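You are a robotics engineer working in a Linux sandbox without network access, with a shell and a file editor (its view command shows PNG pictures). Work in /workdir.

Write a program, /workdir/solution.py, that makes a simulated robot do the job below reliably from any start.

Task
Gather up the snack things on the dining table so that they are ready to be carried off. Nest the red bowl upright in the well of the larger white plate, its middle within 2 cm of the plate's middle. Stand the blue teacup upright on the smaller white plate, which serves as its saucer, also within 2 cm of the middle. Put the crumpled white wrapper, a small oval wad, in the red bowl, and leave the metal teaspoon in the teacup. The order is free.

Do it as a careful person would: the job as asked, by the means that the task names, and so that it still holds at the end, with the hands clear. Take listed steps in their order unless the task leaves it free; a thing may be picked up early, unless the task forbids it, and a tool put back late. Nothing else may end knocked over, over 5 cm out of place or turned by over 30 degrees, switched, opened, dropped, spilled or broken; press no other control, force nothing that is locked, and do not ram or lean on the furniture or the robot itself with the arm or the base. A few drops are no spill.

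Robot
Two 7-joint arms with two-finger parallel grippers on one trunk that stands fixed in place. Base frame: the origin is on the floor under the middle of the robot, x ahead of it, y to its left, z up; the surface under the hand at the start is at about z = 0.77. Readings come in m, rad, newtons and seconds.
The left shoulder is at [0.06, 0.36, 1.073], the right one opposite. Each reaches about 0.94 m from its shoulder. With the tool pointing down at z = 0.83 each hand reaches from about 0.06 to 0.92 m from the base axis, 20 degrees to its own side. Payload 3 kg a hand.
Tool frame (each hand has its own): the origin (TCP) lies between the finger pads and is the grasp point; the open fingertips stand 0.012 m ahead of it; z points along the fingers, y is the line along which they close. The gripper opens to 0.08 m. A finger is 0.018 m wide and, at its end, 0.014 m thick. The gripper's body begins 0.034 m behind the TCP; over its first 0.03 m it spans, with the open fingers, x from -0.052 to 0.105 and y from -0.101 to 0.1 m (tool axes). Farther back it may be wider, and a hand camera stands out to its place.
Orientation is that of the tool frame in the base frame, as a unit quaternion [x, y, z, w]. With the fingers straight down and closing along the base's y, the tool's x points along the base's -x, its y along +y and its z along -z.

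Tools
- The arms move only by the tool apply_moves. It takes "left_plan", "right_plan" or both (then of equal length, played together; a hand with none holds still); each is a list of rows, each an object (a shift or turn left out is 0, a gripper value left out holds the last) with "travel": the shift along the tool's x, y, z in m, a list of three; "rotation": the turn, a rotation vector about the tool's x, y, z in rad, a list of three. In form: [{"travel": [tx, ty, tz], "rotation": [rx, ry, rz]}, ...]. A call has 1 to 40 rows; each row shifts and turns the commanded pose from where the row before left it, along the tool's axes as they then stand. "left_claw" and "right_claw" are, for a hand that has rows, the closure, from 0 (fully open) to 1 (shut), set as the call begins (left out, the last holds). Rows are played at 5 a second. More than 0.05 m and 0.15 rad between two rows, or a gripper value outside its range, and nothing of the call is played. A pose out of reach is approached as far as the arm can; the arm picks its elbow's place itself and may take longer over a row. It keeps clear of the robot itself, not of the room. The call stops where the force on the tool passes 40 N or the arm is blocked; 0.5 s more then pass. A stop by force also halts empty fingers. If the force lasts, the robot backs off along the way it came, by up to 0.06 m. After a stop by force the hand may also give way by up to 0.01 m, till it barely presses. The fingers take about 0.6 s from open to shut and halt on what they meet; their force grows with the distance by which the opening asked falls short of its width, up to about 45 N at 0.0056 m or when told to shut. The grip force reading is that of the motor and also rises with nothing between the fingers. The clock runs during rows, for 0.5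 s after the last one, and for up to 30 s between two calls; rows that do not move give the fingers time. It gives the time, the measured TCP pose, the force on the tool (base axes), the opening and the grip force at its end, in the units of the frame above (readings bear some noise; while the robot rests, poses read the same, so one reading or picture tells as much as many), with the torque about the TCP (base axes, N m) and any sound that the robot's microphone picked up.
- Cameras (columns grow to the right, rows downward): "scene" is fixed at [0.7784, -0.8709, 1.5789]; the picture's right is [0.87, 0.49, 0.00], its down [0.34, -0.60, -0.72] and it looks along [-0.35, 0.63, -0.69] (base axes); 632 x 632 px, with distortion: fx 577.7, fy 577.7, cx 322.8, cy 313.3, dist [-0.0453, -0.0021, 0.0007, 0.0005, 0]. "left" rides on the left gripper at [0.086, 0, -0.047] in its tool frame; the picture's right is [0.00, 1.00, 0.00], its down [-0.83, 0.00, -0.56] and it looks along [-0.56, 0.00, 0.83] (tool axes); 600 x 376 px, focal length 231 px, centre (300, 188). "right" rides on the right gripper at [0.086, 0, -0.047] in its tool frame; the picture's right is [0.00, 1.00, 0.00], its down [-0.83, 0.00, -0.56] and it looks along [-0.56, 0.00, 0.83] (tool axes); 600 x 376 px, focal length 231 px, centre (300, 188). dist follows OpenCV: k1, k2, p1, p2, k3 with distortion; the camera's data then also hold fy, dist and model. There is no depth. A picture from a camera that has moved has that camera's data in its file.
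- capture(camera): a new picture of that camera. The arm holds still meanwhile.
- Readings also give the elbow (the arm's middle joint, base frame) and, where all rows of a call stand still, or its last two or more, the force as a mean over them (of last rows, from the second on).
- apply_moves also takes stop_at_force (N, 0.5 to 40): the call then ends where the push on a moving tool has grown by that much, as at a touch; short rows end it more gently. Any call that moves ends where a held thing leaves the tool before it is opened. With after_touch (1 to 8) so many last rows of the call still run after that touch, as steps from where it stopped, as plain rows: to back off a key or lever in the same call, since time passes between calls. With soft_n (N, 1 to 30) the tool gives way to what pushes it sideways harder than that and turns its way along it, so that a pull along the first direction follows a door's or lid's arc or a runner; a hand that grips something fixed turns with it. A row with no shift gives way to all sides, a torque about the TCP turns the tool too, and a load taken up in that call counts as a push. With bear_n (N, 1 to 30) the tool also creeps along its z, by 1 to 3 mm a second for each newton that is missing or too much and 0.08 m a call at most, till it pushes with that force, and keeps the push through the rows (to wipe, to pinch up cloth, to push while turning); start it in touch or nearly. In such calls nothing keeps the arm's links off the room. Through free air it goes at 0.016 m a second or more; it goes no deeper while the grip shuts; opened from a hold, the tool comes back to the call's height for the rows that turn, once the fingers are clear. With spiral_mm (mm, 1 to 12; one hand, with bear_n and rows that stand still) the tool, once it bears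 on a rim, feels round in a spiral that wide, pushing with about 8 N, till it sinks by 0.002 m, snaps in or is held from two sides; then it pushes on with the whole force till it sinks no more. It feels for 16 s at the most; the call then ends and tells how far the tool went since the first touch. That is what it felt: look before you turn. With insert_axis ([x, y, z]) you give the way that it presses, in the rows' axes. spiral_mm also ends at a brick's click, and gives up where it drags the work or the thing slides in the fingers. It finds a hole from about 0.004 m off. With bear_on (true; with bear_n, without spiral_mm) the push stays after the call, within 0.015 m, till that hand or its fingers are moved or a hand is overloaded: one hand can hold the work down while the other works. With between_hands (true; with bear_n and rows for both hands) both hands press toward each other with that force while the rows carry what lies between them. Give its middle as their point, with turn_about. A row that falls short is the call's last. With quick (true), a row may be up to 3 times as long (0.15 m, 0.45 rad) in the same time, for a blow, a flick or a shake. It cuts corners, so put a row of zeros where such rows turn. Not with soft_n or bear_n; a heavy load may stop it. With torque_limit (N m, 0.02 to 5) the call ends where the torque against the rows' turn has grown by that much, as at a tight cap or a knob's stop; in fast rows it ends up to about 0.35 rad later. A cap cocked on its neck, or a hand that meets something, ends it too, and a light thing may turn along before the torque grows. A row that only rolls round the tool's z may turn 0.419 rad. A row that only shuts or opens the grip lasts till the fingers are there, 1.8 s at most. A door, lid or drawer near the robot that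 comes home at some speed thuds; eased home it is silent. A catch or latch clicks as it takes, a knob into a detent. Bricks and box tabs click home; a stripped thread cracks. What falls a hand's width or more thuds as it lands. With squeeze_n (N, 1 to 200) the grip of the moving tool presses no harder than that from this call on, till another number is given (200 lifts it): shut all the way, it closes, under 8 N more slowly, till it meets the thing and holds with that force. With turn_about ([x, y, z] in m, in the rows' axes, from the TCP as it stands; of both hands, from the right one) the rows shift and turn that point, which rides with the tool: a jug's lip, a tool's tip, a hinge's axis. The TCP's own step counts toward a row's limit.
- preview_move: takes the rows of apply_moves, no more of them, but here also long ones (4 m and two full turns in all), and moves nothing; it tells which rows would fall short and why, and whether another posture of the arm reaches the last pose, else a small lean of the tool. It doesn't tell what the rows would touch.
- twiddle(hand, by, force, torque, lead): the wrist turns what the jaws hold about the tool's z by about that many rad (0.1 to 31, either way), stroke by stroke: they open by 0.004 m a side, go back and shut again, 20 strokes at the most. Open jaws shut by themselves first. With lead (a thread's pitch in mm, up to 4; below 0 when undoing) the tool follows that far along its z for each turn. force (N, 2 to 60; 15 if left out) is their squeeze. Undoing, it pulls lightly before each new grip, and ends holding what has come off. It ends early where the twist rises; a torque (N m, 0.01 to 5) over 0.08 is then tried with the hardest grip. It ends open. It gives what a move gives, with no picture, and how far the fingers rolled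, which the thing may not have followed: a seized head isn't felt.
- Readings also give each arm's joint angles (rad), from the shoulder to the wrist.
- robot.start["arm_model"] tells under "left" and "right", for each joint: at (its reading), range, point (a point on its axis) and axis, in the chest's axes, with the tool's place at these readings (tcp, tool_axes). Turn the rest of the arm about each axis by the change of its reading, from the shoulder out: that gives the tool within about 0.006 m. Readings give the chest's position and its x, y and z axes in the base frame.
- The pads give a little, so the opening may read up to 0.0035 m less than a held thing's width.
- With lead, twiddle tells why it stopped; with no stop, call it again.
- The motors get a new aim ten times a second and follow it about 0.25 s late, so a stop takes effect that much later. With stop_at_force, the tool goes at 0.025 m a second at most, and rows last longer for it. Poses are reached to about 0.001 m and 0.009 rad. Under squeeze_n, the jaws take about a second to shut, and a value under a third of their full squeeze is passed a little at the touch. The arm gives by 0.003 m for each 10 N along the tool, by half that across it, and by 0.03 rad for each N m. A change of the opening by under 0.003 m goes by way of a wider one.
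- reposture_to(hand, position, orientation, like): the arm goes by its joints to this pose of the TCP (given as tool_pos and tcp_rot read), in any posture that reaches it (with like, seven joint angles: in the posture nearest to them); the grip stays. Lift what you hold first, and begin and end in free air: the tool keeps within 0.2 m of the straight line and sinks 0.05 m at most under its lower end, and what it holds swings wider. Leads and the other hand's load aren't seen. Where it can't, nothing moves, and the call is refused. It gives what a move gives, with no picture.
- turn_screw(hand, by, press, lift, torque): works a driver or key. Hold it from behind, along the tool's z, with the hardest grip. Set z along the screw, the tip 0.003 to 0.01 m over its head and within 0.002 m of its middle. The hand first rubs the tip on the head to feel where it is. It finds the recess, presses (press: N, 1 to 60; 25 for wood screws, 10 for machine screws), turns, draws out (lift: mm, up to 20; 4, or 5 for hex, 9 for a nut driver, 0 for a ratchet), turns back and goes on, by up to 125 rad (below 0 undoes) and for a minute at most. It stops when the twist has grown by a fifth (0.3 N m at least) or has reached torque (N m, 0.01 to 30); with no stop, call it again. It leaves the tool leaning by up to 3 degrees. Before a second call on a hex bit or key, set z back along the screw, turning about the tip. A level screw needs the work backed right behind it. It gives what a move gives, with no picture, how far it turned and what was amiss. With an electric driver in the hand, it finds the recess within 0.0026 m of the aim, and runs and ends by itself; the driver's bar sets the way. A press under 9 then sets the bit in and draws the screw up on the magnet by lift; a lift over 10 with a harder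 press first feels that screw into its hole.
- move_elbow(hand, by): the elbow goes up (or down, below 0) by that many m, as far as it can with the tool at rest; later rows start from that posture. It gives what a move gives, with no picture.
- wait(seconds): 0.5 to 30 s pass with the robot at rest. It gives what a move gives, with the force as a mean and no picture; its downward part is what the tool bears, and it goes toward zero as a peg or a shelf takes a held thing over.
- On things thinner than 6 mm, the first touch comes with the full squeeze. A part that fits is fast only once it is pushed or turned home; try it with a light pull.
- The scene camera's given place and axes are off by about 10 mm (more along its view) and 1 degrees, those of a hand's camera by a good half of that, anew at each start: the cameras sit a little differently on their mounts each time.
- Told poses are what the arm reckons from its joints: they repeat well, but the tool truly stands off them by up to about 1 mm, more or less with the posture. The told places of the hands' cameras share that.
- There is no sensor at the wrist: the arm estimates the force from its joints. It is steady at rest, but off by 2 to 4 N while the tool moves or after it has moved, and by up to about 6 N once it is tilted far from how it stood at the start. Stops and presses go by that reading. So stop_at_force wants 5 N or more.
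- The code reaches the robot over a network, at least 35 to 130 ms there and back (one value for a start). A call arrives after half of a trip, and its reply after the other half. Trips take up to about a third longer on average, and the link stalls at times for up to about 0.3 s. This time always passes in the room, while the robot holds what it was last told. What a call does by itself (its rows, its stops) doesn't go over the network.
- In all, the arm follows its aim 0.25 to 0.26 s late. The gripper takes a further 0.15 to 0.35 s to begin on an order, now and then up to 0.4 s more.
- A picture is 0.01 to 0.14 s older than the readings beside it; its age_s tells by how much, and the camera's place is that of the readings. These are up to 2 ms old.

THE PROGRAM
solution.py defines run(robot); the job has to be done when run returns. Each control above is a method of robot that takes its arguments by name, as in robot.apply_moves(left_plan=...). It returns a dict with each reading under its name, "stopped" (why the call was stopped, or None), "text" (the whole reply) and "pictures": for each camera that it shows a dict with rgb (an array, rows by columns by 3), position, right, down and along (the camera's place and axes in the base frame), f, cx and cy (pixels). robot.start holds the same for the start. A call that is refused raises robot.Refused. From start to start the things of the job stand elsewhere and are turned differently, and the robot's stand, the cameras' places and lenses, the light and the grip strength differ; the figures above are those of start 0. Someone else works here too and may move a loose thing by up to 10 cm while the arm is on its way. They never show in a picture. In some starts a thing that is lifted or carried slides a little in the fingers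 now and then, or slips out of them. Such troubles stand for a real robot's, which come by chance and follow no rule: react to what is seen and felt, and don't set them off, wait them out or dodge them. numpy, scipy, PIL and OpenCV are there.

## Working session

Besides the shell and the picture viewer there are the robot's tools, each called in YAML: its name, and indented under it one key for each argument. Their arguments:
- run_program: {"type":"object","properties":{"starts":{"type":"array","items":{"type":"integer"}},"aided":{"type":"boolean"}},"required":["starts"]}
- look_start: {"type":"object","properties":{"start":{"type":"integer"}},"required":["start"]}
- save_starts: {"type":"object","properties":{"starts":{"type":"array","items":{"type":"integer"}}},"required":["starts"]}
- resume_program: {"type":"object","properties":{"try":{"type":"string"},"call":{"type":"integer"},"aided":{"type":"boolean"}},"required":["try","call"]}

Start 0 reads:
time_s: 0.0
left_tool_pos: [0.3584, 0.4364, 1.0695]
left_tcp_rot: [0.0, 1.0, 0.0, 0.0]
left_force: [0.0, 0.0, 0.0]
left_moment: [0.0, 0.0, 0.0]
left_gripper_width: 0.08
left_grasp_force: 0.1
left_joint angles: [-0.175, -0.787, -0.07, 2.768, -0.054, 1.159, -0.202]
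left_elbow: [-0.1042, 0.3371, 1.354]
right_tool_pos: [0.3585, -0.4419, 1.1022]
right_tcp_rot: [0.003, 1.0, 0.001, 0.001]
right_force: [0.0, 0.0, 0.0]
right_moment: [0.0, 0.0, 0.0]
right_gripper_width: 0.08
right_grasp_force: 0.0
right_joint angles: [-0.244, -0.799, -0.021, 2.693, -0.014, 1.246, -0.248]
right_elbow: [-0.104, -0.321, 1.353]
chest position: [0.0001, 0.0, 1.0731]
chest axes: [[1.0, 0.0, 0.0], [0.0, 1.0, 0.0], [0.0, 0.0, 1.0]]
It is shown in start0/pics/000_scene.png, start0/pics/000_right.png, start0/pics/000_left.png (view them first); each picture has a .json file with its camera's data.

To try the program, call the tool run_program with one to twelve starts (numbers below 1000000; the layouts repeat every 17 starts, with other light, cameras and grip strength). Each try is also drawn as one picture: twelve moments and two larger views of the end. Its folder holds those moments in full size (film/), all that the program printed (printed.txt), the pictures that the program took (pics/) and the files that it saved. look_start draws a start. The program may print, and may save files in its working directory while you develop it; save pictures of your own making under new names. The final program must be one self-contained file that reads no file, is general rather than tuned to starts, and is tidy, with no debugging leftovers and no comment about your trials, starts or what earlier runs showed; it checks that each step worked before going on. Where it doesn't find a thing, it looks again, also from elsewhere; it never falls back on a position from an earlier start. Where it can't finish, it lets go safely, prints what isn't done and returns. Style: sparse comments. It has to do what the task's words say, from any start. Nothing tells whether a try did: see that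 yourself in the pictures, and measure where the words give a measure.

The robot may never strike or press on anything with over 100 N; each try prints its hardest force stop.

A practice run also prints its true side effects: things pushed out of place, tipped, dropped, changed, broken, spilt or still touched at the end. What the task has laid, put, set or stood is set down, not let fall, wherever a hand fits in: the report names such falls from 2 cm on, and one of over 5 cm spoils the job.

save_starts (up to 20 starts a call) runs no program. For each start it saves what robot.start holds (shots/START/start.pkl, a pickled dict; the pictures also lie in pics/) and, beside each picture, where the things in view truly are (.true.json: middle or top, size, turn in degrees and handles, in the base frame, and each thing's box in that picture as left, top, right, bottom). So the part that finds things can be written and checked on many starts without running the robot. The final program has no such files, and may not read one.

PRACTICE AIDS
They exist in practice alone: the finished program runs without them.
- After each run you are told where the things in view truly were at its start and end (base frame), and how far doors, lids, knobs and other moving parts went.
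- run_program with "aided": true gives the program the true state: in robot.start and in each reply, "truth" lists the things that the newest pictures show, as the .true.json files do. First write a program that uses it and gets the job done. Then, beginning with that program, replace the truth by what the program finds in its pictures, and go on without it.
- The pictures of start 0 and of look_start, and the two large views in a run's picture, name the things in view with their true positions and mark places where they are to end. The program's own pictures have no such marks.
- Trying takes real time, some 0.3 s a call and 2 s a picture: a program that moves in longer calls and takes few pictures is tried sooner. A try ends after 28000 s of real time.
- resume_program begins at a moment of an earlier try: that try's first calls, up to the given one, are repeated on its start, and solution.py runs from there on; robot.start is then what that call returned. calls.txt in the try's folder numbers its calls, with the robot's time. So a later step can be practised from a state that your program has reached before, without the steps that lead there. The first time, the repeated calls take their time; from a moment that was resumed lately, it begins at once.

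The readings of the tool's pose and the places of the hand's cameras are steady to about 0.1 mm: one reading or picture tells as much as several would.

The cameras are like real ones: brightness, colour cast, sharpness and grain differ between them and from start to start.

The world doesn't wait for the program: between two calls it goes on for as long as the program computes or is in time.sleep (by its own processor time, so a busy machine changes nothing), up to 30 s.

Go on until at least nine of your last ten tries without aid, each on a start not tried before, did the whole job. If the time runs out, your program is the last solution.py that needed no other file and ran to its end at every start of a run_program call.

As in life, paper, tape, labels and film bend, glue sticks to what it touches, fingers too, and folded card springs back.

```bash
cd /workdir; ls -laR . | head -50; cat start0/pics/*.json; nproc; free -g; python3 -c "import cv2, numpy, scipy; print(cv2.__version__, numpy.__version__, scipy.__version__)"
```

```text
.:
total 16
drwxr-xr-x  4 agent agent 4096 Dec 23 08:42 .
drwxr-xr-x 22 root  root  4096 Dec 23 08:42 ..
drwxr-xr-x  2 agent agent 4096 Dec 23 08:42 pics
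drwxr-xr-x  3 agent agent 4096 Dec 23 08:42 start0

./pics:
total 8
drwxr-xr-x 2 agent agent 4096 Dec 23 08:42 .
drwxr-xr-x 4 agent agent 4096 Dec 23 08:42 ..

./start0:
total 12
drwxr-xr-x 3 agent agent 4096 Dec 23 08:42 .
drwxr-xr-x 4 agent agent 4096 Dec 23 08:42 ..
drwxr-xr-x 2 agent agent 4096 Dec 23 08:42 pics

./start0/pics:
total 1100
drwxr-xr-x 2 agent agent   4096 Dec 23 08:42 .
drwxr-xr-x 3 agent agent   4096 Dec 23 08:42 ..
-rw-r--r-- 1 agent agent    193 Jan  1  1970 000_left.json
-rw-r--r-- 1 agent agent 274927 Jan  1  1970 000_left.png
-rw-r--r-- 1 agent agent    197 Jan  1  1970 000_right.json
-rw-r--r-- 1 agent agent 303293 Jan  1  1970 000_right.png
-rw-r--r-- 1 agent agent    277 Jan  1  1970 000_scene.json
-rw-r--r-- 1 agent agent 519505 Jan  1  1970 000_scene.png
{"position": [0.2728, 0.4362, 1.117], "right": [-0.0007, 1.0, -0.0001], "down": [0.8265, 0.0007, 0.563], "along": [0.563, 0.0003, -0.8265], "f": 231.0, "cx": 300.0, "cy": 188.0, "age_s": 0.033}{"position": [0.2731, -0.4421, 1.1496], "right": [0.0065, 1.0, 0.0024], "down": [0.8254, -0.0067, 0.5646], "along": [0.5646, -0.0016, -0.8254], "f": 231.0, "cx": 300.0, "cy": 188.0, "age_s": 0.022}{"position": [0.7784, -0.8709, 1.5789], "right": [0.8713, 0.4907, 0.0], "down": [0.3391, -0.6022, -0.7228], "along": [-0.3546, 0.6298, -0.6911], "f": 577.7, "cx": 322.8, "cy": 313.3, "fy": 577.7, "dist": [-0.0453, -0.0021, 0.0007, 0.0005, 0], "model": "radial", "age_s": 0.059}2
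               total        used        free      shared  buff/cache   available
Mem:               3           0           3           0           0           3
Swap:              0           0           0
4.12.0 2.3.5 1.16.1
```

View /workdir/start0/pics/000_scene.png

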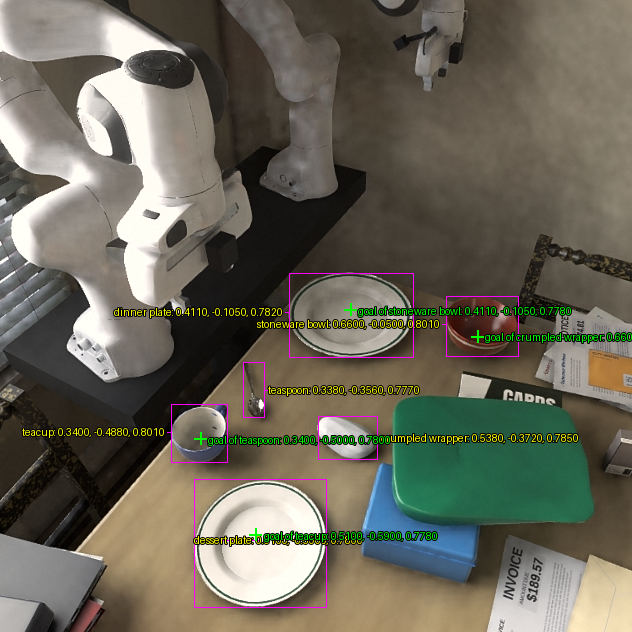

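View /workdir/start0/pics/000_right.png

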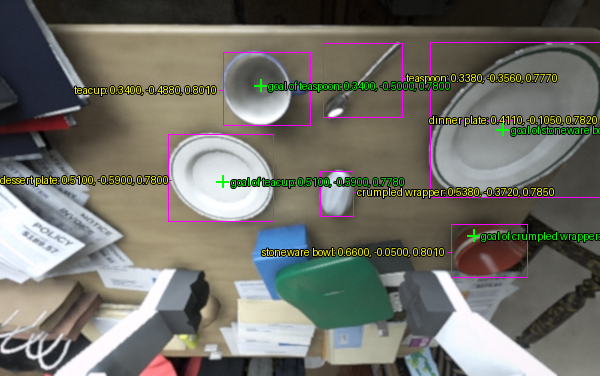

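View /workdir/start0/pics/000_left.png

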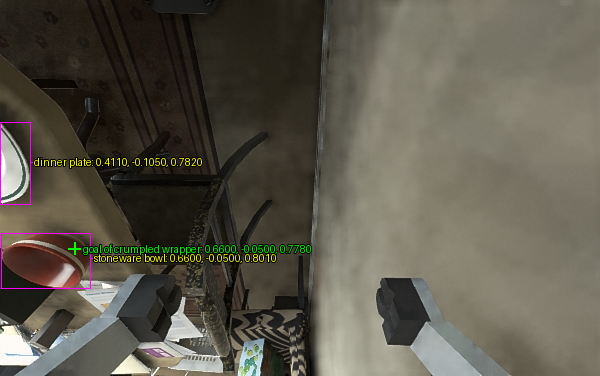

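save_starts:
  starts: [0,1,2,3,4,5,6,7,8,9,10,11,12,13,14,15,16]

```text
shots/0: start.pkl, pics/000_scene.true.json, pics/000_right.true.json, pics/000_left.true.json
shots/1: start.pkl, pics/000_scene.true.json, pics/000_right.true.json, pics/000_left.true.json
shots/2: start.pkl, pics/000_scene.true.json, pics/000_right.true.json, pics/000_left.true.json
shots/3: start.pkl, pics/000_scene.true.json, pics/000_right.true.json, pics/000_left.true.json
shots/4: start.pkl, pics/000_scene.true.json, pics/000_right.true.json, pics/000_left.true.json
shots/5: start.pkl, pics/000_scene.true.json, pics/000_right.true.json, pics/000_left.true.json
shots/6: start.pkl, pics/000_scene.true.json, pics/000_right.true.json, pics/000_left.true.json
shots/7: start.pkl, pics/000_scene.true.json, pics/000_right.true.json, pics/000_left.true.json
shots/8: start.pkl, pics/000_scene.true.json, pics/000_right.true.json, pics/000_left.true.json
shots/9: start.pkl, pics/000_scene.true.json, pics/000_right.true.json, pics/000_left.true.json
shots/10: start.pkl, pics/000_scene.true.json, pics/000_right.true.json, pics/000_left.true.json
shots/11: start.pkl, pics/000_scene.true.json, pics/000_right.true.json, pics/000_left.true.json
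shots/12: start.pkl, pics/000_scene.true.json, pics/000_right.true.json, pics/000_left.true.json
shots/13: start.pkl, pics/000_scene.true.json, pics/000_right.true.json, pics/000_left.true.json
shots/14: start.pkl, pics/000_scene.true.json, pics/000_right.true.json, pics/000_left.true.json
shots/15: start.pkl, pics/000_scene.true.json, pics/000_right.true.json, pics/000_left.true.json
shots/16: start.pkl, pics/000_scene.true.json, pics/000_right.true.json, pics/000_left.true.json
```

```bash
cd /workdir; ls shots/0 shots/0/pics; cat shots/0/pics/000_scene.true.json; echo; python3 -c "
import pickle, numpy as np
s=pickle.load(open('shots/0/start.pkl','rb'))
for k,v in s.items():
    if k=='pictures':
        for c,p in v.items(): print(c,{a:(b.shape if hasattr(b,'shape') else b) for a,b in p.items()})
    else: print(k,repr(v))
"
```

```text
shots/0:
pics
start.pkl

shots/0/pics:
000_left.json
000_left.png
000_left.true.json
000_right.json
000_right.png
000_right.true.json
000_scene.json
000_scene.png
000_scene.true.json
{"time_s": 0.0, "things": [{"name": "stoneware bowl", "centre": [0.66, -0.05, 0.801], "size": [0.132, 0.126, 0.063], "yaw": 0.0, "tilt": 0, "foot_top_z": [0.77, 0.833], "box": [446, 296, 518, 356]}, {"name": "dinner plate", "centre": [0.411, -0.105, 0.782], "size": [0.25, 0.25, 0.024], "yaw": -160.0, "tilt": 0, "foot_top_z": [0.77, 0.794], "box": [289, 273, 413, 357]}, {"name": "teacup", "centre": [0.34, -0.488, 0.801], "size": [0.112, 0.086, 0.062], "yaw": 90.0, "tilt": 0, "foot_top_z": [0.77, 0.832], "handles": [[0.34, -0.436, 0.81]], "box": [171, 404, 227, 462]}, {"name": "dessert plate", "centre": [0.51, -0.59, 0.78], "size": [0.19, 0.19, 0.02], "yaw": 0.0, "tilt": 0, "foot_top_z": [0.77, 0.79], "box": [194, 479, 326, 607]}, {"name": "crumpled wrapper",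 "centre": [0.538, -0.372, 0.785], "size": [0.105, 0.062, 0.031], "yaw": -4.0, "tilt": 0, "foot_top_z": [0.77, 0.801], "box": [318, 416, 377, 459]}, {"name": "teaspoon", "centre": [0.338, -0.356, 0.777], "size": [0.14, 0.029, 0.014], "yaw": -47.0, "tilt": 0, "foot_top_z": [0.77, 0.784], "handles": [[0.325, -0.342, 0.777]], "box": [243, 362, 264, 417]}]}
stopped None
text 'time_s: 0.0\nleft_tool_pos: [0.3584, 0.4364, 1.0695]\nleft_tcp_rot: [0.0, 1.0, 0.0, 0.0]\nleft_force: [0.0, 0.0, 0.0]\nleft_moment: [0.0, 0.0, 0.0]\nleft_gripper_width: 0.08\nleft_grasp_force: 0.1\nleft_joint angles: [-0.175, -0.787, -0.07, 2.768, -0.054, 1.159, -0.202]\nleft_elbow: [-0.1042, 0.3371, 1.354]\nright_tool_pos: [0.3585, -0.4419, 1.1022]\nright_tcp_rot: [0.003, 1.0, 0.001, 0.001]\nright_force: [0.0, 0.0, 0.0]\nright_moment: [0.0, 0.0, 0.0]\nright_gripper_width: 0.08\nright_grasp_force: 0.0\nright_joint angles: [-0.244, -0.799, -0.021, 2.693, -0.014, 1.246, -0.248]\nright_elbow: [-0.104, -0.321, 1.353]\nchest position: [0.0001, 0.0, 1.0731]\nchest axes: [[1.0, 0.0, 0.0], [0.0, 1.0, 0.0], [0.0, 0.0, 1.0]]'
time_s 0.0
left_tool_pos [0.3584, 0.4364, 1.0695]
left_tcp_rot [0.0, 1.0, 0.0, 0.0]
left_force [0.0, 0.0, 0.0]
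left_moment [0.0, 0.0, 0.0]
left_gripper_width 0.08
left_grasp_force 0.1
left_joint angles [-0.175, -0.787, -0.07, 2.768, -0.054, 1.159, -0.202]
left_elbow [-0.1042, 0.3371, 1.354]
right_tool_pos [0.3585, -0.4419, 1.1022]
right_tcp_rot [0.003, 1.0, 0.001, 0.001]
right_force [0.0, 0.0, 0.0]
right_moment [0.0, 0.0, 0.0]
right_gripper_width 0.08
right_grasp_force 0.0
right_joint angles [-0.244, -0.799, -0.021, 2.693, -0.014, 1.246, -0.248]
right_elbow [-0.104, -0.321, 1.353]
chest position [0.0001, 0.0, 1.0731]
chest axes [[1.0, 0.0, 0.0], [0.0, 1.0, 0.0], [0.0, 0.0, 1.0]]
scene {'position': (3,), 'right': (3,), 'down': (3,), 'along': (3,), 'f': 577.7, 'cx': 322.8, 'cy': 313.3, 'fy': 577.7, 'dist': (5,), 'model': 'radial', 'age_s': 0.059, 'rgb': (632, 632, 3)}
right {'position': (3,), 'right': (3,), 'down': (3,), 'along': (3,), 'f': 231.0, 'cx': 300.0, 'cy': 188.0, 'age_s': 0.022, 'rgb': (376, 600, 3)}
left {'position': (3,), 'right': (3,), 'down': (3,), 'along': (3,), 'f': 231.0, 'cx': 300.0, 'cy': 188.0, 'age_s': 0.033, 'rgb': (376, 600, 3)}
arm_model {'left': {'at': [-0.17488, -0.78662, -0.06929, 2.76757, -0.05358, 1.15977, -0.20228], 'range': [[-2.86234, 2.86234], [-1.72788, 1.72788], [-2.86234, 2.86234], [0.10472, 3.03687], [-2.86234, 2.86234], [-0.57596, 3.12414], [-3.64774, 2.07694]], 'point': [[0.06, 0.36, 0.0], [0.06, 0.36, 0.0], [-0.1603, 0.3211, 0.2232], [-0.104, 0.3368, 0.2815], [0.2722, 0.4185, 0.2036], [0.2722, 0.4185, 0.2036], [0.3584, 0.4362, 0.0966]], 'axis': [[0.0, 0.0, -1.0], [-0.174, 0.9848, 0.0], [0.6971, 0.1232, -0.7063], [-0.2217, 0.9739, -0.049], [-0.8981, -0.1843, 0.3994], [-0.201, 0.9796, 0.0001], [-0.0002, -0.0001, 1.0]], 'slides': [False, False, False, False, False, False, False], 'tcp': [0.3584, 0.4362, -0.0034], 'tool_axes': [[-1.0, -0.0001, -0.0002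], [-0.0001, 1.0, 0.0001], [0.0002, 0.0001, -1.0]]}, 'right': {'at': [-0.244, -0.79866, -0.02182, 2.69217, -0.01361, 1.24686, -0.24766], 'range': [[-2.86234, 2.86234], [-1.72788, 1.72788], [-2.86234, 2.86234], [0.10472, 3.03687], [-2.86234, 2.86234], [-0.57596, 3.12414], [-3.64774, 2.07694]], 'point': [[0.06, -0.36, 0.0], [0.06, -0.36, 0.0], [-0.1597, -0.3053, 0.2205], [-0.1043, -0.321, 0.2796], [0.2732, -0.4203, 0.236], [0.2732, -0.4203, 0.236], [0.3585, -0.4423, 0.1291]], 'axis': [[0.0, 0.0, 1.0], [0.2416, 0.9704, 0.0], [-0.6952, 0.1731, 0.6977], [0.2563, 0.9665, 0.0156], [0.9179, -0.2383, -0.3173], [0.2521, 0.9677, 0.0027], [0.0018, 0.0023, -1.0]], 'slides': [False, False, False, False, False, False, False], 'tcp': [0.3587, -0.4421, 0.0291], 'tool_axes': [[-1.0, 0.0072, -0.0018], [0.0072, 1.0, 0.0023], [0.0018, 0.0023, -1.0]]}}
```

```bash
cd /workdir; python3 -c "
import json,pickle, numpy as np, cv2
ims=[];ims2=[]
for i in range(17):
    s=pickle.load(open(f'shots/{i}/start.pkl','rb'))
    print('==',i,s['right_tool_pos'],s['left_tool_pos'],s['chest position'],s['pictures']['scene']['position'],s['pictures']['scene']['along'])
    T={}
    for c in ['scene','right','left']:
        for t in json.load(open(f'shots/{i}/pics/000_{c}.true.json'))['things']:
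            T.setdefault(t['name'],(t,[]))[1].append(c)
    for n in sorted(T):
        t,c=T[n]; print('  ',n.ljust(18),t['centre'],t['size'],t['yaw'],t['tilt'],t['foot_top_z'],t.get('handles',''),''.join(x[0] for x in c))
    ims.append(s['pictures']['scene']['rgb'][...,::-1]); ims2.append(s['pictures']['right']['rgb'][...,::-1])
import os; os.makedirs('v',exist_ok=True)
ims.append(ims[0]*0); ims2.append(ims2[0]*0)
for k in range(3):
    cv2.imwrite(f'v/scene{k}.png',np.vstack([np.hstack(ims[k*6+r*3:k*6+r*3+3]) for r in range(2)]))
for k in range(2):
    cv2.imwrite(f'v/right{k}.png',np.vstack([np.hstack(ims2[k*9+r*3:k*9+r*3+3]) for r in range(3)]))
"
```

```text
== 0 [0.3585, -0.4419, 1.1022] [0.3584, 0.4364, 1.0695] [0.0001, 0.0, 1.0731] [ 0.7784 -0.8709  1.5789] [-0.3546  0.6298 -0.6911]
   crumpled wrapper   [0.538, -0.372, 0.785] [0.105, 0.062, 0.031] -4.0 0 [0.77, 0.801]  srl
   dessert plate      [0.51, -0.59, 0.78] [0.19, 0.19, 0.02] 0.0 0 [0.77, 0.79]  srl
   dinner plate       [0.411, -0.105, 0.782] [0.25, 0.25, 0.024] -160.0 0 [0.77, 0.794]  srl
   stoneware bowl     [0.66, -0.05, 0.801] [0.132, 0.126, 0.063] 0.0 0 [0.77, 0.833]  srl
   teacup             [0.34, -0.488, 0.801] [0.112, 0.086, 0.062] 90.0 0 [0.77, 0.832] [[0.34, -0.436, 0.81]] srl
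   teaspoon           [0.338, -0.356, 0.777] [0.14, 0.029, 0.014] -47.0 0 [0.77, 0.784] [[0.325, -0.342, 0.777]] srl
== 1 [0.3979, -0.4904, 1.0727] [0.4635, 0.4772, 1.0668] [-0.0, 0.0001, 1.0731] [ 1.2265 -0.0089  1.6416] [-0.7256 -0.0331 -0.6873]
   crumpled wrapper   [0.464, -0.263, 0.785] [0.105, 0.062, 0.031] -170.0 0 [0.77, 0.801]  srl
   dessert plate      [0.56, -0.54, 0.78] [0.19, 0.19, 0.02] 0.0 0 [0.77, 0.79]  srl
   dinner plate       [0.48, -0.07, 0.782] [0.25, 0.25, 0.024] 0.0 0 [0.77, 0.794]  srl
   glasses case       [0.35, -0.812, 0.839] [0.13, 0.06, 0.035] 19.0 9 [0.81, 0.868]  srl
   stoneware bowl     [0.71, 0.0, 0.801] [0.132, 0.126, 0.063] 0.0 0 [0.77, 0.833]  srl
   teacup             [0.37, -0.438, 0.801] [0.112, 0.086, 0.062] 90.0 0 [0.77, 0.832] [[0.37, -0.386, 0.81]] srl
   teaspoon           [0.38, -0.29, 0.777] [0.14, 0.029, 0.014] 90.0 0 [0.77, 0.784] [[0.38, -0.309, 0.777]] srl
== 2 [0.3649, -0.4316, 1.057] [0.644, -0.0219, 1.0517] [-0.0, 0.0001, 1.073] [ 0.6098 -0.9383  1.5376] [-0.1653  0.6993 -0.6955]
   catalog            [0.989, 0.068, 0.78] [0.195, 0.26, 0.004] 71.0 0 [0.778, 0.782]  srl
   crumpled wrapper   [0.605, -0.361, 0.785] [0.105, 0.062, 0.031] 51.0 0 [0.77, 0.801]  srl
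   dessert plate      [0.56, -0.54, 0.78] [0.19, 0.19, 0.02] 0.0 0 [0.77, 0.79]  srl
   dinner plate       [0.436, -0.084, 0.782] [0.25, 0.25, 0.024] 169.0 0 [0.77, 0.794]  srl
   glasses case       [0.35, -0.812, 0.839] [0.13, 0.06, 0.035] 19.0 9 [0.81, 0.868]  srl
   holiday card box   [0.814, -0.202, 0.814] [0.16, 0.12, 0.088] 12.0 0 [0.77, 0.858]  srl
   padded mailer      [0.813, -0.309, 0.871] [0.283, 0.208, 0.027] 25.0 1 [0.855, 0.886]  srl
   small envelope     [0.997, 0.037, 0.786] [0.165, 0.092, 0.004] 10.0 0 [0.784, 0.788]  srl
   stapled statement  [0.974, 0.066, 0.777] [0.216, 0.279, 0.002] 89.0 0 [0.775, 0.778]  ssrrll
   stoneware bowl     [0.71, 0.0, 0.801] [0.132, 0.126, 0.063] 0.0 0 [0.77, 0.833]  srl
   teacup             [0.401, -0.421, 0.801] [0.112, 0.086, 0.062] 90.0 0 [0.77, 0.832] [[0.401, -0.369, 0.81]] srl
   teaspoon           [0.393, -0.303, 0.777] [0.14, 0.029, 0.014] -164.0 0 [0.77, 0.784] [[0.412, -0.298, 0.777]] srl
== 3 [0.3558, -0.4255, 1.1494] [0.4842, 0.0316, 1.0683] [0.0001, 0.0002, 1.073] [1.0484 0.2669 1.4156] [-0.6501 -0.4588 -0.6056]
   crumpled wrapper   [0.639, -0.277, 0.785] [0.105, 0.062, 0.031] -140.0 0 [0.77, 0.801]  srl
   dessert plate      [0.56, -0.54, 0.78] [0.19, 0.19, 0.02] 0.0 0 [0.77, 0.79]  srl
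   dinner plate       [0.45, 0.008, 0.782] [0.25, 0.25, 0.024] 90.0 0 [0.77, 0.794]  srl
   stoneware bowl     [0.71, 0.0, 0.801] [0.132, 0.126, 0.063] 0.0 0 [0.77, 0.833]  srl
   teacup             [0.352, -0.371, 0.801] [0.112, 0.086, 0.062] 90.0 0 [0.77, 0.832] [[0.352, -0.319, 0.81]] srl
   teaspoon           [0.441, -0.27, 0.777] [0.14, 0.029, 0.014] 172.0 0 [0.77, 0.784] [[0.46, -0.273, 0.777]] srl
== 4 [0.3384, -0.4557, 1.1012] [0.332, -0.0546, 1.1483] [-0.0002, -0.0001, 1.0729] [ 0.6253 -0.8568  1.6355] [-0.2136  0.5813 -0.7852]
   crumpled wrapper   [0.517, -0.348, 0.785] [0.105, 0.062, 0.031] -2.0 0 [0.77, 0.801]  srl
   dessert plate      [0.51, -0.59, 0.78] [0.19, 0.19, 0.02] 0.0 0 [0.77, 0.79]  srl
   dinner plate       [0.412, -0.078, 0.782] [0.25, 0.25, 0.024] 170.0 0 [0.77, 0.794]  srl
   stoneware bowl     [0.66, -0.05, 0.801] [0.132, 0.126, 0.063] 0.0 0 [0.77, 0.833]  srl
   teacup             [0.34, -0.488, 0.801] [0.112, 0.086, 0.062] 90.0 0 [0.77, 0.832] [[0.34, -0.436, 0.81]] srl
   teaspoon           [0.398, -0.286, 0.777] [0.14, 0.029, 0.014] 2.0 0 [0.77, 0.784] [[0.379, -0.287, 0.777]] srl
== 5 [0.462, -0.432, 1.0802] [0.409, -0.036, 1.1048] [0.0, 0.0, 1.0729] [0.7794 0.4657 1.4048] [-0.4207 -0.6848 -0.5951]
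   card file box      [0.759, -0.419, 0.812] [0.15, 0.11, 0.085] 12.0 0 [0.77, 0.855]  srl
   crumpled wrapper   [0.63, -0.284, 0.785] [0.105, 0.062, 0.031] -28.0 0 [0.77, 0.801]  srl
   dessert plate      [0.56, -0.54, 0.78] [0.19, 0.19, 0.02] 0.0 0 [0.77, 0.79]  srl
   dinner plate       [0.486, 0.001, 0.782] [0.25, 0.25, 0.024] -176.0 0 [0.77, 0.794]  srl
   padded mailer      [0.813, -0.309, 0.871] [0.283, 0.208, 0.027] 25.0 1 [0.855, 0.886]  srl
   stoneware bowl     [0.71, 0.0, 0.801] [0.132, 0.126, 0.063] 0.0 0 [0.77, 0.833]  srl
   teacup             [0.399, -0.417, 0.801] [0.112, 0.086, 0.062] 90.0 0 [0.77, 0.832] [[0.399, -0.365, 0.81]] srl
   teaspoon           [0.426, -0.277, 0.777] [0.14, 0.029, 0.014] 118.0 0 [0.77, 0.784] [[0.435, -0.294, 0.777]] srl
== 6 [0.3475, -0.4207, 1.1158] [0.5717, -0.0328, 1.1138] [-0.0, -0.0002, 1.0731] [ 1.188  -0.2346  1.4305] [-0.814  -0.0575 -0.578 ]
   crumpled wrapper   [0.568, -0.206, 0.785] [0.105, 0.062, 0.031] -64.0 0 [0.77, 0.801]  srl
   dessert plate      [0.51, -0.59, 0.78] [0.19, 0.19, 0.02] 0.0 0 [0.77, 0.79]  srl
   dinner plate       [0.362, -0.074, 0.782] [0.25, 0.25, 0.024] -179.0 0 [0.77, 0.794]  srl
   holiday card box   [0.764, -0.252, 0.814] [0.16, 0.12, 0.088] 12.0 0 [0.77, 0.858]  srl
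   stoneware bowl     [0.66, -0.05, 0.801] [0.132, 0.126, 0.063] 0.0 0 [0.77, 0.833]  srl
   teacup             [0.34, -0.488, 0.801] [0.112, 0.086, 0.062] 90.0 0 [0.77, 0.832] [[0.34, -0.436, 0.81]] srl
   teaspoon           [0.529, -0.311, 0.777] [0.14, 0.029, 0.014] -166.0 0 [0.77, 0.784] [[0.548, -0.306, 0.777]] srl
== 7 [0.3426, -0.436, 1.0461] [0.5705, -0.0119, 1.0967] [0.0, 0.0001, 1.073] [ 0.971  -0.7533  1.5645] [-0.4909  0.516  -0.702 ]
   crumpled wrapper   [0.6, -0.299, 0.785] [0.105, 0.062, 0.031] -16.0 0 [0.77, 0.801]  srl
   dessert plate      [0.56, -0.59, 0.78] [0.19, 0.19, 0.02] 0.0 0 [0.77, 0.79]  srl
   dinner plate       [0.465, -0.091, 0.782] [0.25, 0.25, 0.024] -78.0 0 [0.77, 0.794]  srl
   holiday card box   [0.814, -0.252, 0.814] [0.16, 0.12, 0.088] 12.0 0 [0.77, 0.858]  srl
   stoneware bowl     [0.71, -0.05, 0.801] [0.132, 0.126, 0.063] 0.0 0 [0.77, 0.833]  srl
   teacup             [0.39, -0.488, 0.801] [0.112, 0.086, 0.062] 90.0 0 [0.77, 0.832] [[0.39, -0.436, 0.81]] srl
   teaspoon           [0.398, -0.298, 0.777] [0.14, 0.029, 0.014] -167.0 0 [0.77, 0.784] [[0.417, -0.294, 0.777]] srl
== 8 [0.3846, -0.5508, 1.0642] [0.5902, -0.0379, 1.0622] [0.0001, 0.0, 1.0729] [ 0.873  -0.7802  1.5483] [-0.4359  0.5827 -0.6859]
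   card file box      [0.709, -0.419, 0.812] [0.15, 0.11, 0.085] 12.0 0 [0.77, 0.855]  srl
   crumpled wrapper   [0.551, -0.279, 0.785] [0.105, 0.062, 0.031] 168.0 0 [0.77, 0.801]  srl
   dessert plate      [0.51, -0.54, 0.78] [0.19, 0.19, 0.02] 0.0 0 [0.77, 0.79]  srl
   dinner plate       [0.451, -0.02, 0.782] [0.25, 0.25, 0.024] 3.0 0 [0.77, 0.794]  srl
   file folder        [0.279, -0.853, 0.812] [0.232, 0.296, 0.012] 12.0 9 [0.783, 0.841]  ssrrll
   glasses case       [0.3, -0.812, 0.839] [0.13, 0.06, 0.035] 19.0 9 [0.81, 0.868]  srl
   holiday card box   [0.764, -0.202, 0.814] [0.16, 0.12, 0.088] 12.0 0 [0.77, 0.858]  srl
   padded mailer      [0.763, -0.309, 0.871] [0.283, 0.208, 0.027] 25.0 1 [0.855, 0.886]  srl
   stoneware bowl     [0.66, 0.0, 0.801] [0.132, 0.126, 0.063] 0.0 0 [0.77, 0.833]  srl
   teacup             [0.34, -0.438, 0.801] [0.112, 0.086, 0.062] 90.0 0 [0.77, 0.832] [[0.34, -0.386, 0.81]] srl
   teaspoon           [0.316, -0.241, 0.777] [0.14, 0.029, 0.014] 52.0 0 [0.77, 0.784] [[0.304, -0.256, 0.777]] srl
== 9 [0.4038, -0.5539, 1.0749] [0.4089, -0.0345, 1.096] [0.0001, 0.0001, 1.073] [ 1.2113 -0.114   1.4601] [-0.7872 -0.1057 -0.6076]
   crumpled wrapper   [0.518, -0.341, 0.785] [0.105, 0.062, 0.031] 0.0 0 [0.77, 0.801]  srl
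   dessert plate      [0.56, -0.54, 0.78] [0.19, 0.19, 0.02] 0.0 0 [0.77, 0.79]  srl
   dinner plate       [0.455, -0.046, 0.782] [0.25, 0.25, 0.024] 84.0 0 [0.77, 0.794]  srl
   file folder        [0.329, -0.853, 0.812] [0.232, 0.296, 0.012] 12.0 9 [0.783, 0.841]  ssrrll
   glasses case       [0.35, -0.812, 0.839] [0.13, 0.06, 0.035] 19.0 9 [0.81, 0.868]  srl
   stoneware bowl     [0.71, 0.0, 0.801] [0.132, 0.126, 0.063] 0.0 0 [0.77, 0.833]  srl
   teacup             [0.373, -0.406, 0.801] [0.112, 0.086, 0.062] 90.0 0 [0.77, 0.832] [[0.373, -0.354, 0.81]] srl
   teaspoon           [0.461, -0.252, 0.777] [0.14, 0.029, 0.014] -17.0 0 [0.77, 0.784] [[0.442, -0.247, 0.777]] srl
== 10 [0.4058, -0.4278, 1.1342] [0.5965, -0.0245, 1.0604] [0.0001, -0.0, 1.073] [ 1.1536 -0.2266  1.5558] [-0.7307 -0.0129 -0.6826]
   crumpled wrapper   [0.511, -0.29, 0.785] [0.105, 0.062, 0.031] 93.0 0 [0.77, 0.801]  srl
   dessert plate      [0.56, -0.54, 0.78] [0.19, 0.19, 0.02] 0.0 0 [0.77, 0.79]  srl
   dinner plate       [0.443, -0.059, 0.782] [0.25, 0.25, 0.024] 180.0 0 [0.77, 0.794]  srl
   holiday card box   [0.814, -0.202, 0.814] [0.16, 0.12, 0.088] 12.0 0 [0.77, 0.858]  srl
   padded mailer      [0.813, -0.309, 0.871] [0.283, 0.208, 0.027] 25.0 1 [0.855, 0.886]  srl
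   stoneware bowl     [0.71, 0.0, 0.801] [0.132, 0.126, 0.063] 0.0 0 [0.77, 0.833]  srl
   teacup             [0.354, -0.371, 0.801] [0.112, 0.086, 0.062] 90.0 0 [0.77, 0.832] [[0.354, -0.319, 0.81]] srl
   teaspoon           [0.431, -0.29, 0.777] [0.14, 0.029, 0.014] 91.0 0 [0.77, 0.784] [[0.431, -0.309, 0.777]] srl
== 11 [0.4051, -0.4914, 1.142] [0.485, -0.0007, 1.1516] [-0.0002, 0.0, 1.073] [0.9636 0.2617 1.5115] [-0.5505 -0.4448 -0.7065]
   crumpled wrapper   [0.496, -0.304, 0.785] [0.105, 0.062, 0.031] 43.0 0 [0.77, 0.801]  srl
   dessert plate      [0.56, -0.54, 0.78] [0.19, 0.19, 0.02] 0.0 0 [0.77, 0.79]  srl
   dinner plate       [0.444, -0.026, 0.782] [0.25, 0.25, 0.024] 24.0 0 [0.77, 0.794]  srl
   glasses case       [0.35, -0.812, 0.839] [0.13, 0.06, 0.035] 19.0 9 [0.81, 0.868]  srl
   stoneware bowl     [0.71, 0.0, 0.801] [0.132, 0.126, 0.063] 0.0 0 [0.77, 0.833]  srl
   teacup             [0.39, -0.438, 0.801] [0.112, 0.086, 0.062] 90.0 0 [0.77, 0.832] [[0.39, -0.386, 0.81]] srl
   teaspoon           [0.38, -0.29, 0.777] [0.14, 0.029, 0.014] 90.0 0 [0.77, 0.784] [[0.38, -0.309, 0.777]] srl
== 12 [0.4349, -0.5334, 1.0481] [0.4842, -0.0357, 1.0806] [-0.0002, 0.0, 1.073] [ 1.0396 -0.4884  1.6307] [-0.57    0.2866 -0.7701]
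   card file box      [0.759, -0.419, 0.812] [0.15, 0.11, 0.085] 12.0 0 [0.77, 0.855]  srl
   crumpled wrapper   [0.574, -0.349, 0.785] [0.105, 0.062, 0.031] 0.0 0 [0.77, 0.801]  srl
   dessert plate      [0.56, -0.54, 0.78] [0.19, 0.19, 0.02] 0.0 0 [0.77, 0.79]  srl
   dinner plate       [0.48, -0.07, 0.782] [0.25, 0.25, 0.024] 0.0 0 [0.77, 0.794]  srl
   file folder        [0.329, -0.853, 0.812] [0.232, 0.296, 0.012] 12.0 9 [0.783, 0.841]  ssrrll
   glasses case       [0.35, -0.812, 0.839] [0.13, 0.06, 0.035] 19.0 9 [0.81, 0.868]  srl
   stoneware bowl     [0.71, 0.0, 0.801] [0.132, 0.126, 0.063] 0.0 0 [0.77, 0.833]  srl
   teacup             [0.39, -0.438, 0.801] [0.112, 0.086, 0.062] 90.0 0 [0.77, 0.832] [[0.39, -0.386, 0.81]] srl
   teaspoon           [0.443, -0.257, 0.777] [0.14, 0.029, 0.014] -19.0 0 [0.77, 0.784] [[0.425, -0.251, 0.777]] srl
== 13 [0.3503, -0.4204, 1.0973] [0.6282, -0.022, 1.0759] [-0.0001, 0.0001, 1.073] [ 0.9261 -0.66    1.619 ] [-0.4452  0.4816 -0.7549]
   crumpled wrapper   [0.56, -0.274, 0.785] [0.105, 0.062, 0.031] -171.0 0 [0.77, 0.801]  srl
   dessert plate      [0.56, -0.54, 0.78] [0.19, 0.19, 0.02] 0.0 0 [0.77, 0.79]  srl
   dinner plate       [0.457, -0.023, 0.782] [0.25, 0.25, 0.024] 23.0 0 [0.77, 0.794]  srl
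   holiday card box   [0.814, -0.202, 0.814] [0.16, 0.12, 0.088] 12.0 0 [0.77, 0.858]  srl
   padded mailer      [0.813, -0.309, 0.871] [0.283, 0.208, 0.027] 25.0 1 [0.855, 0.886]  srl
   stoneware bowl     [0.71, 0.0, 0.801] [0.132, 0.126, 0.063] 0.0 0 [0.77, 0.833]  srl
   teacup             [0.363, -0.433, 0.801] [0.112, 0.086, 0.062] 90.0 0 [0.77, 0.832] [[0.363, -0.381, 0.81]] srl
   teaspoon           [0.4, -0.248, 0.777] [0.14, 0.029, 0.014] 14.0 0 [0.77, 0.784] [[0.381, -0.253, 0.777]] srl
== 14 [0.3765, -0.4785, 1.0586] [0.4066, -0.0548, 1.0698] [-0.0, -0.0, 1.073] [ 1.1473 -0.0977  1.4732] [-0.7716 -0.1136 -0.6259]
   card file box      [0.709, -0.419, 0.812] [0.15, 0.11, 0.085] 12.0 0 [0.77, 0.855]  srl
   crumpled wrapper   [0.403, -0.315, 0.785] [0.105, 0.062, 0.031] -153.0 0 [0.77, 0.801]  srl
   dessert plate      [0.51, -0.54, 0.78] [0.19, 0.19, 0.02] 0.0 0 [0.77, 0.79]  srl
   dinner plate       [0.43, -0.07, 0.782] [0.25, 0.25, 0.024] 0.0 0 [0.77, 0.794]  srl
   glasses case       [0.3, -0.812, 0.839] [0.13, 0.06, 0.035] 19.0 9 [0.81, 0.868]  srl
   padded mailer      [0.763, -0.309, 0.871] [0.283, 0.208, 0.027] 25.0 1 [0.855, 0.886]  srl
   stoneware bowl     [0.66, 0.0, 0.801] [0.132, 0.126, 0.063] 0.0 0 [0.77, 0.833]  srl
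   teacup             [0.34, -0.438, 0.801] [0.112, 0.086, 0.062] 90.0 0 [0.77, 0.832] [[0.34, -0.386, 0.81]] srl
   teaspoon           [0.334, -0.23, 0.777] [0.14, 0.029, 0.014] 1.0 0 [0.77, 0.784] [[0.315, -0.23, 0.777]] srl
== 15 [0.4368, -0.4597, 1.12] [0.4581, 0.4942, 1.0737] [0.0001, 0.0, 1.0729] [1.2282 0.2004 1.6142] [-0.7285 -0.1874 -0.6589]
   card file box      [0.759, -0.419, 0.812] [0.15, 0.11, 0.085] 12.0 0 [0.77, 0.855]  srl
   crumpled wrapper   [0.529, -0.379, 0.785] [0.105, 0.062, 0.031] -158.0 0 [0.77, 0.801]  srl
   dessert plate      [0.56, -0.54, 0.78] [0.19, 0.19, 0.02] 0.0 0 [0.77, 0.79]  srl
   dinner plate       [0.478, -0.03, 0.782] [0.25, 0.25, 0.024] -179.0 0 [0.77, 0.794]  srl
   stoneware bowl     [0.71, 0.0, 0.801] [0.132, 0.126, 0.063] 0.0 0 [0.77, 0.833]  srl
   teacup             [0.398, -0.353, 0.801] [0.112, 0.086, 0.062] 90.0 0 [0.77, 0.832] [[0.398, -0.301, 0.81]] srl
   teaspoon           [0.527, -0.252, 0.777] [0.14, 0.029, 0.014] -166.0 0 [0.77, 0.784] [[0.546, -0.247, 0.777]] srl
== 16 [0.4691, -0.5039, 1.1165] [0.6263, 0.0009, 1.0668] [-0.0001, 0.0001, 1.073] [ 1.116  -0.2629  1.5987] [-0.6887  0.032  -0.7244]
   card file box      [0.759, -0.419, 0.812] [0.15, 0.11, 0.085] 12.0 0 [0.77, 0.855]  srl
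   crumpled wrapper   [0.56, -0.344, 0.785] [0.105, 0.062, 0.031] 54.0 0 [0.77, 0.801]  srl
   dessert plate      [0.56, -0.54, 0.78] [0.19, 0.19, 0.02] 0.0 0 [0.77, 0.79]  srl
   dinner plate       [0.48, -0.07, 0.782] [0.25, 0.25, 0.024] 0.0 0 [0.77, 0.794]  srl
   glasses case       [0.35, -0.812, 0.839] [0.13, 0.06, 0.035] 19.0 9 [0.81, 0.868]  srl
   holiday card box   [0.814, -0.202, 0.814] [0.16, 0.12, 0.088] 12.0 0 [0.77, 0.858]  srl
   padded mailer      [0.813, -0.309, 0.871] [0.283, 0.208, 0.027] 25.0 1 [0.855, 0.886]  srl
   stoneware bowl     [0.71, 0.0, 0.801] [0.132, 0.126, 0.063] 0.0 0 [0.77, 0.833]  srl
   teacup             [0.408, -0.435, 0.801] [0.112, 0.086, 0.062] 90.0 0 [0.77, 0.832] [[0.408, -0.383, 0.81]] srl
   teaspoon           [0.403, -0.284, 0.777] [0.14, 0.029, 0.014] -101.0 0 [0.77, 0.784] [[0.407, -0.265, 0.777]] srl
```

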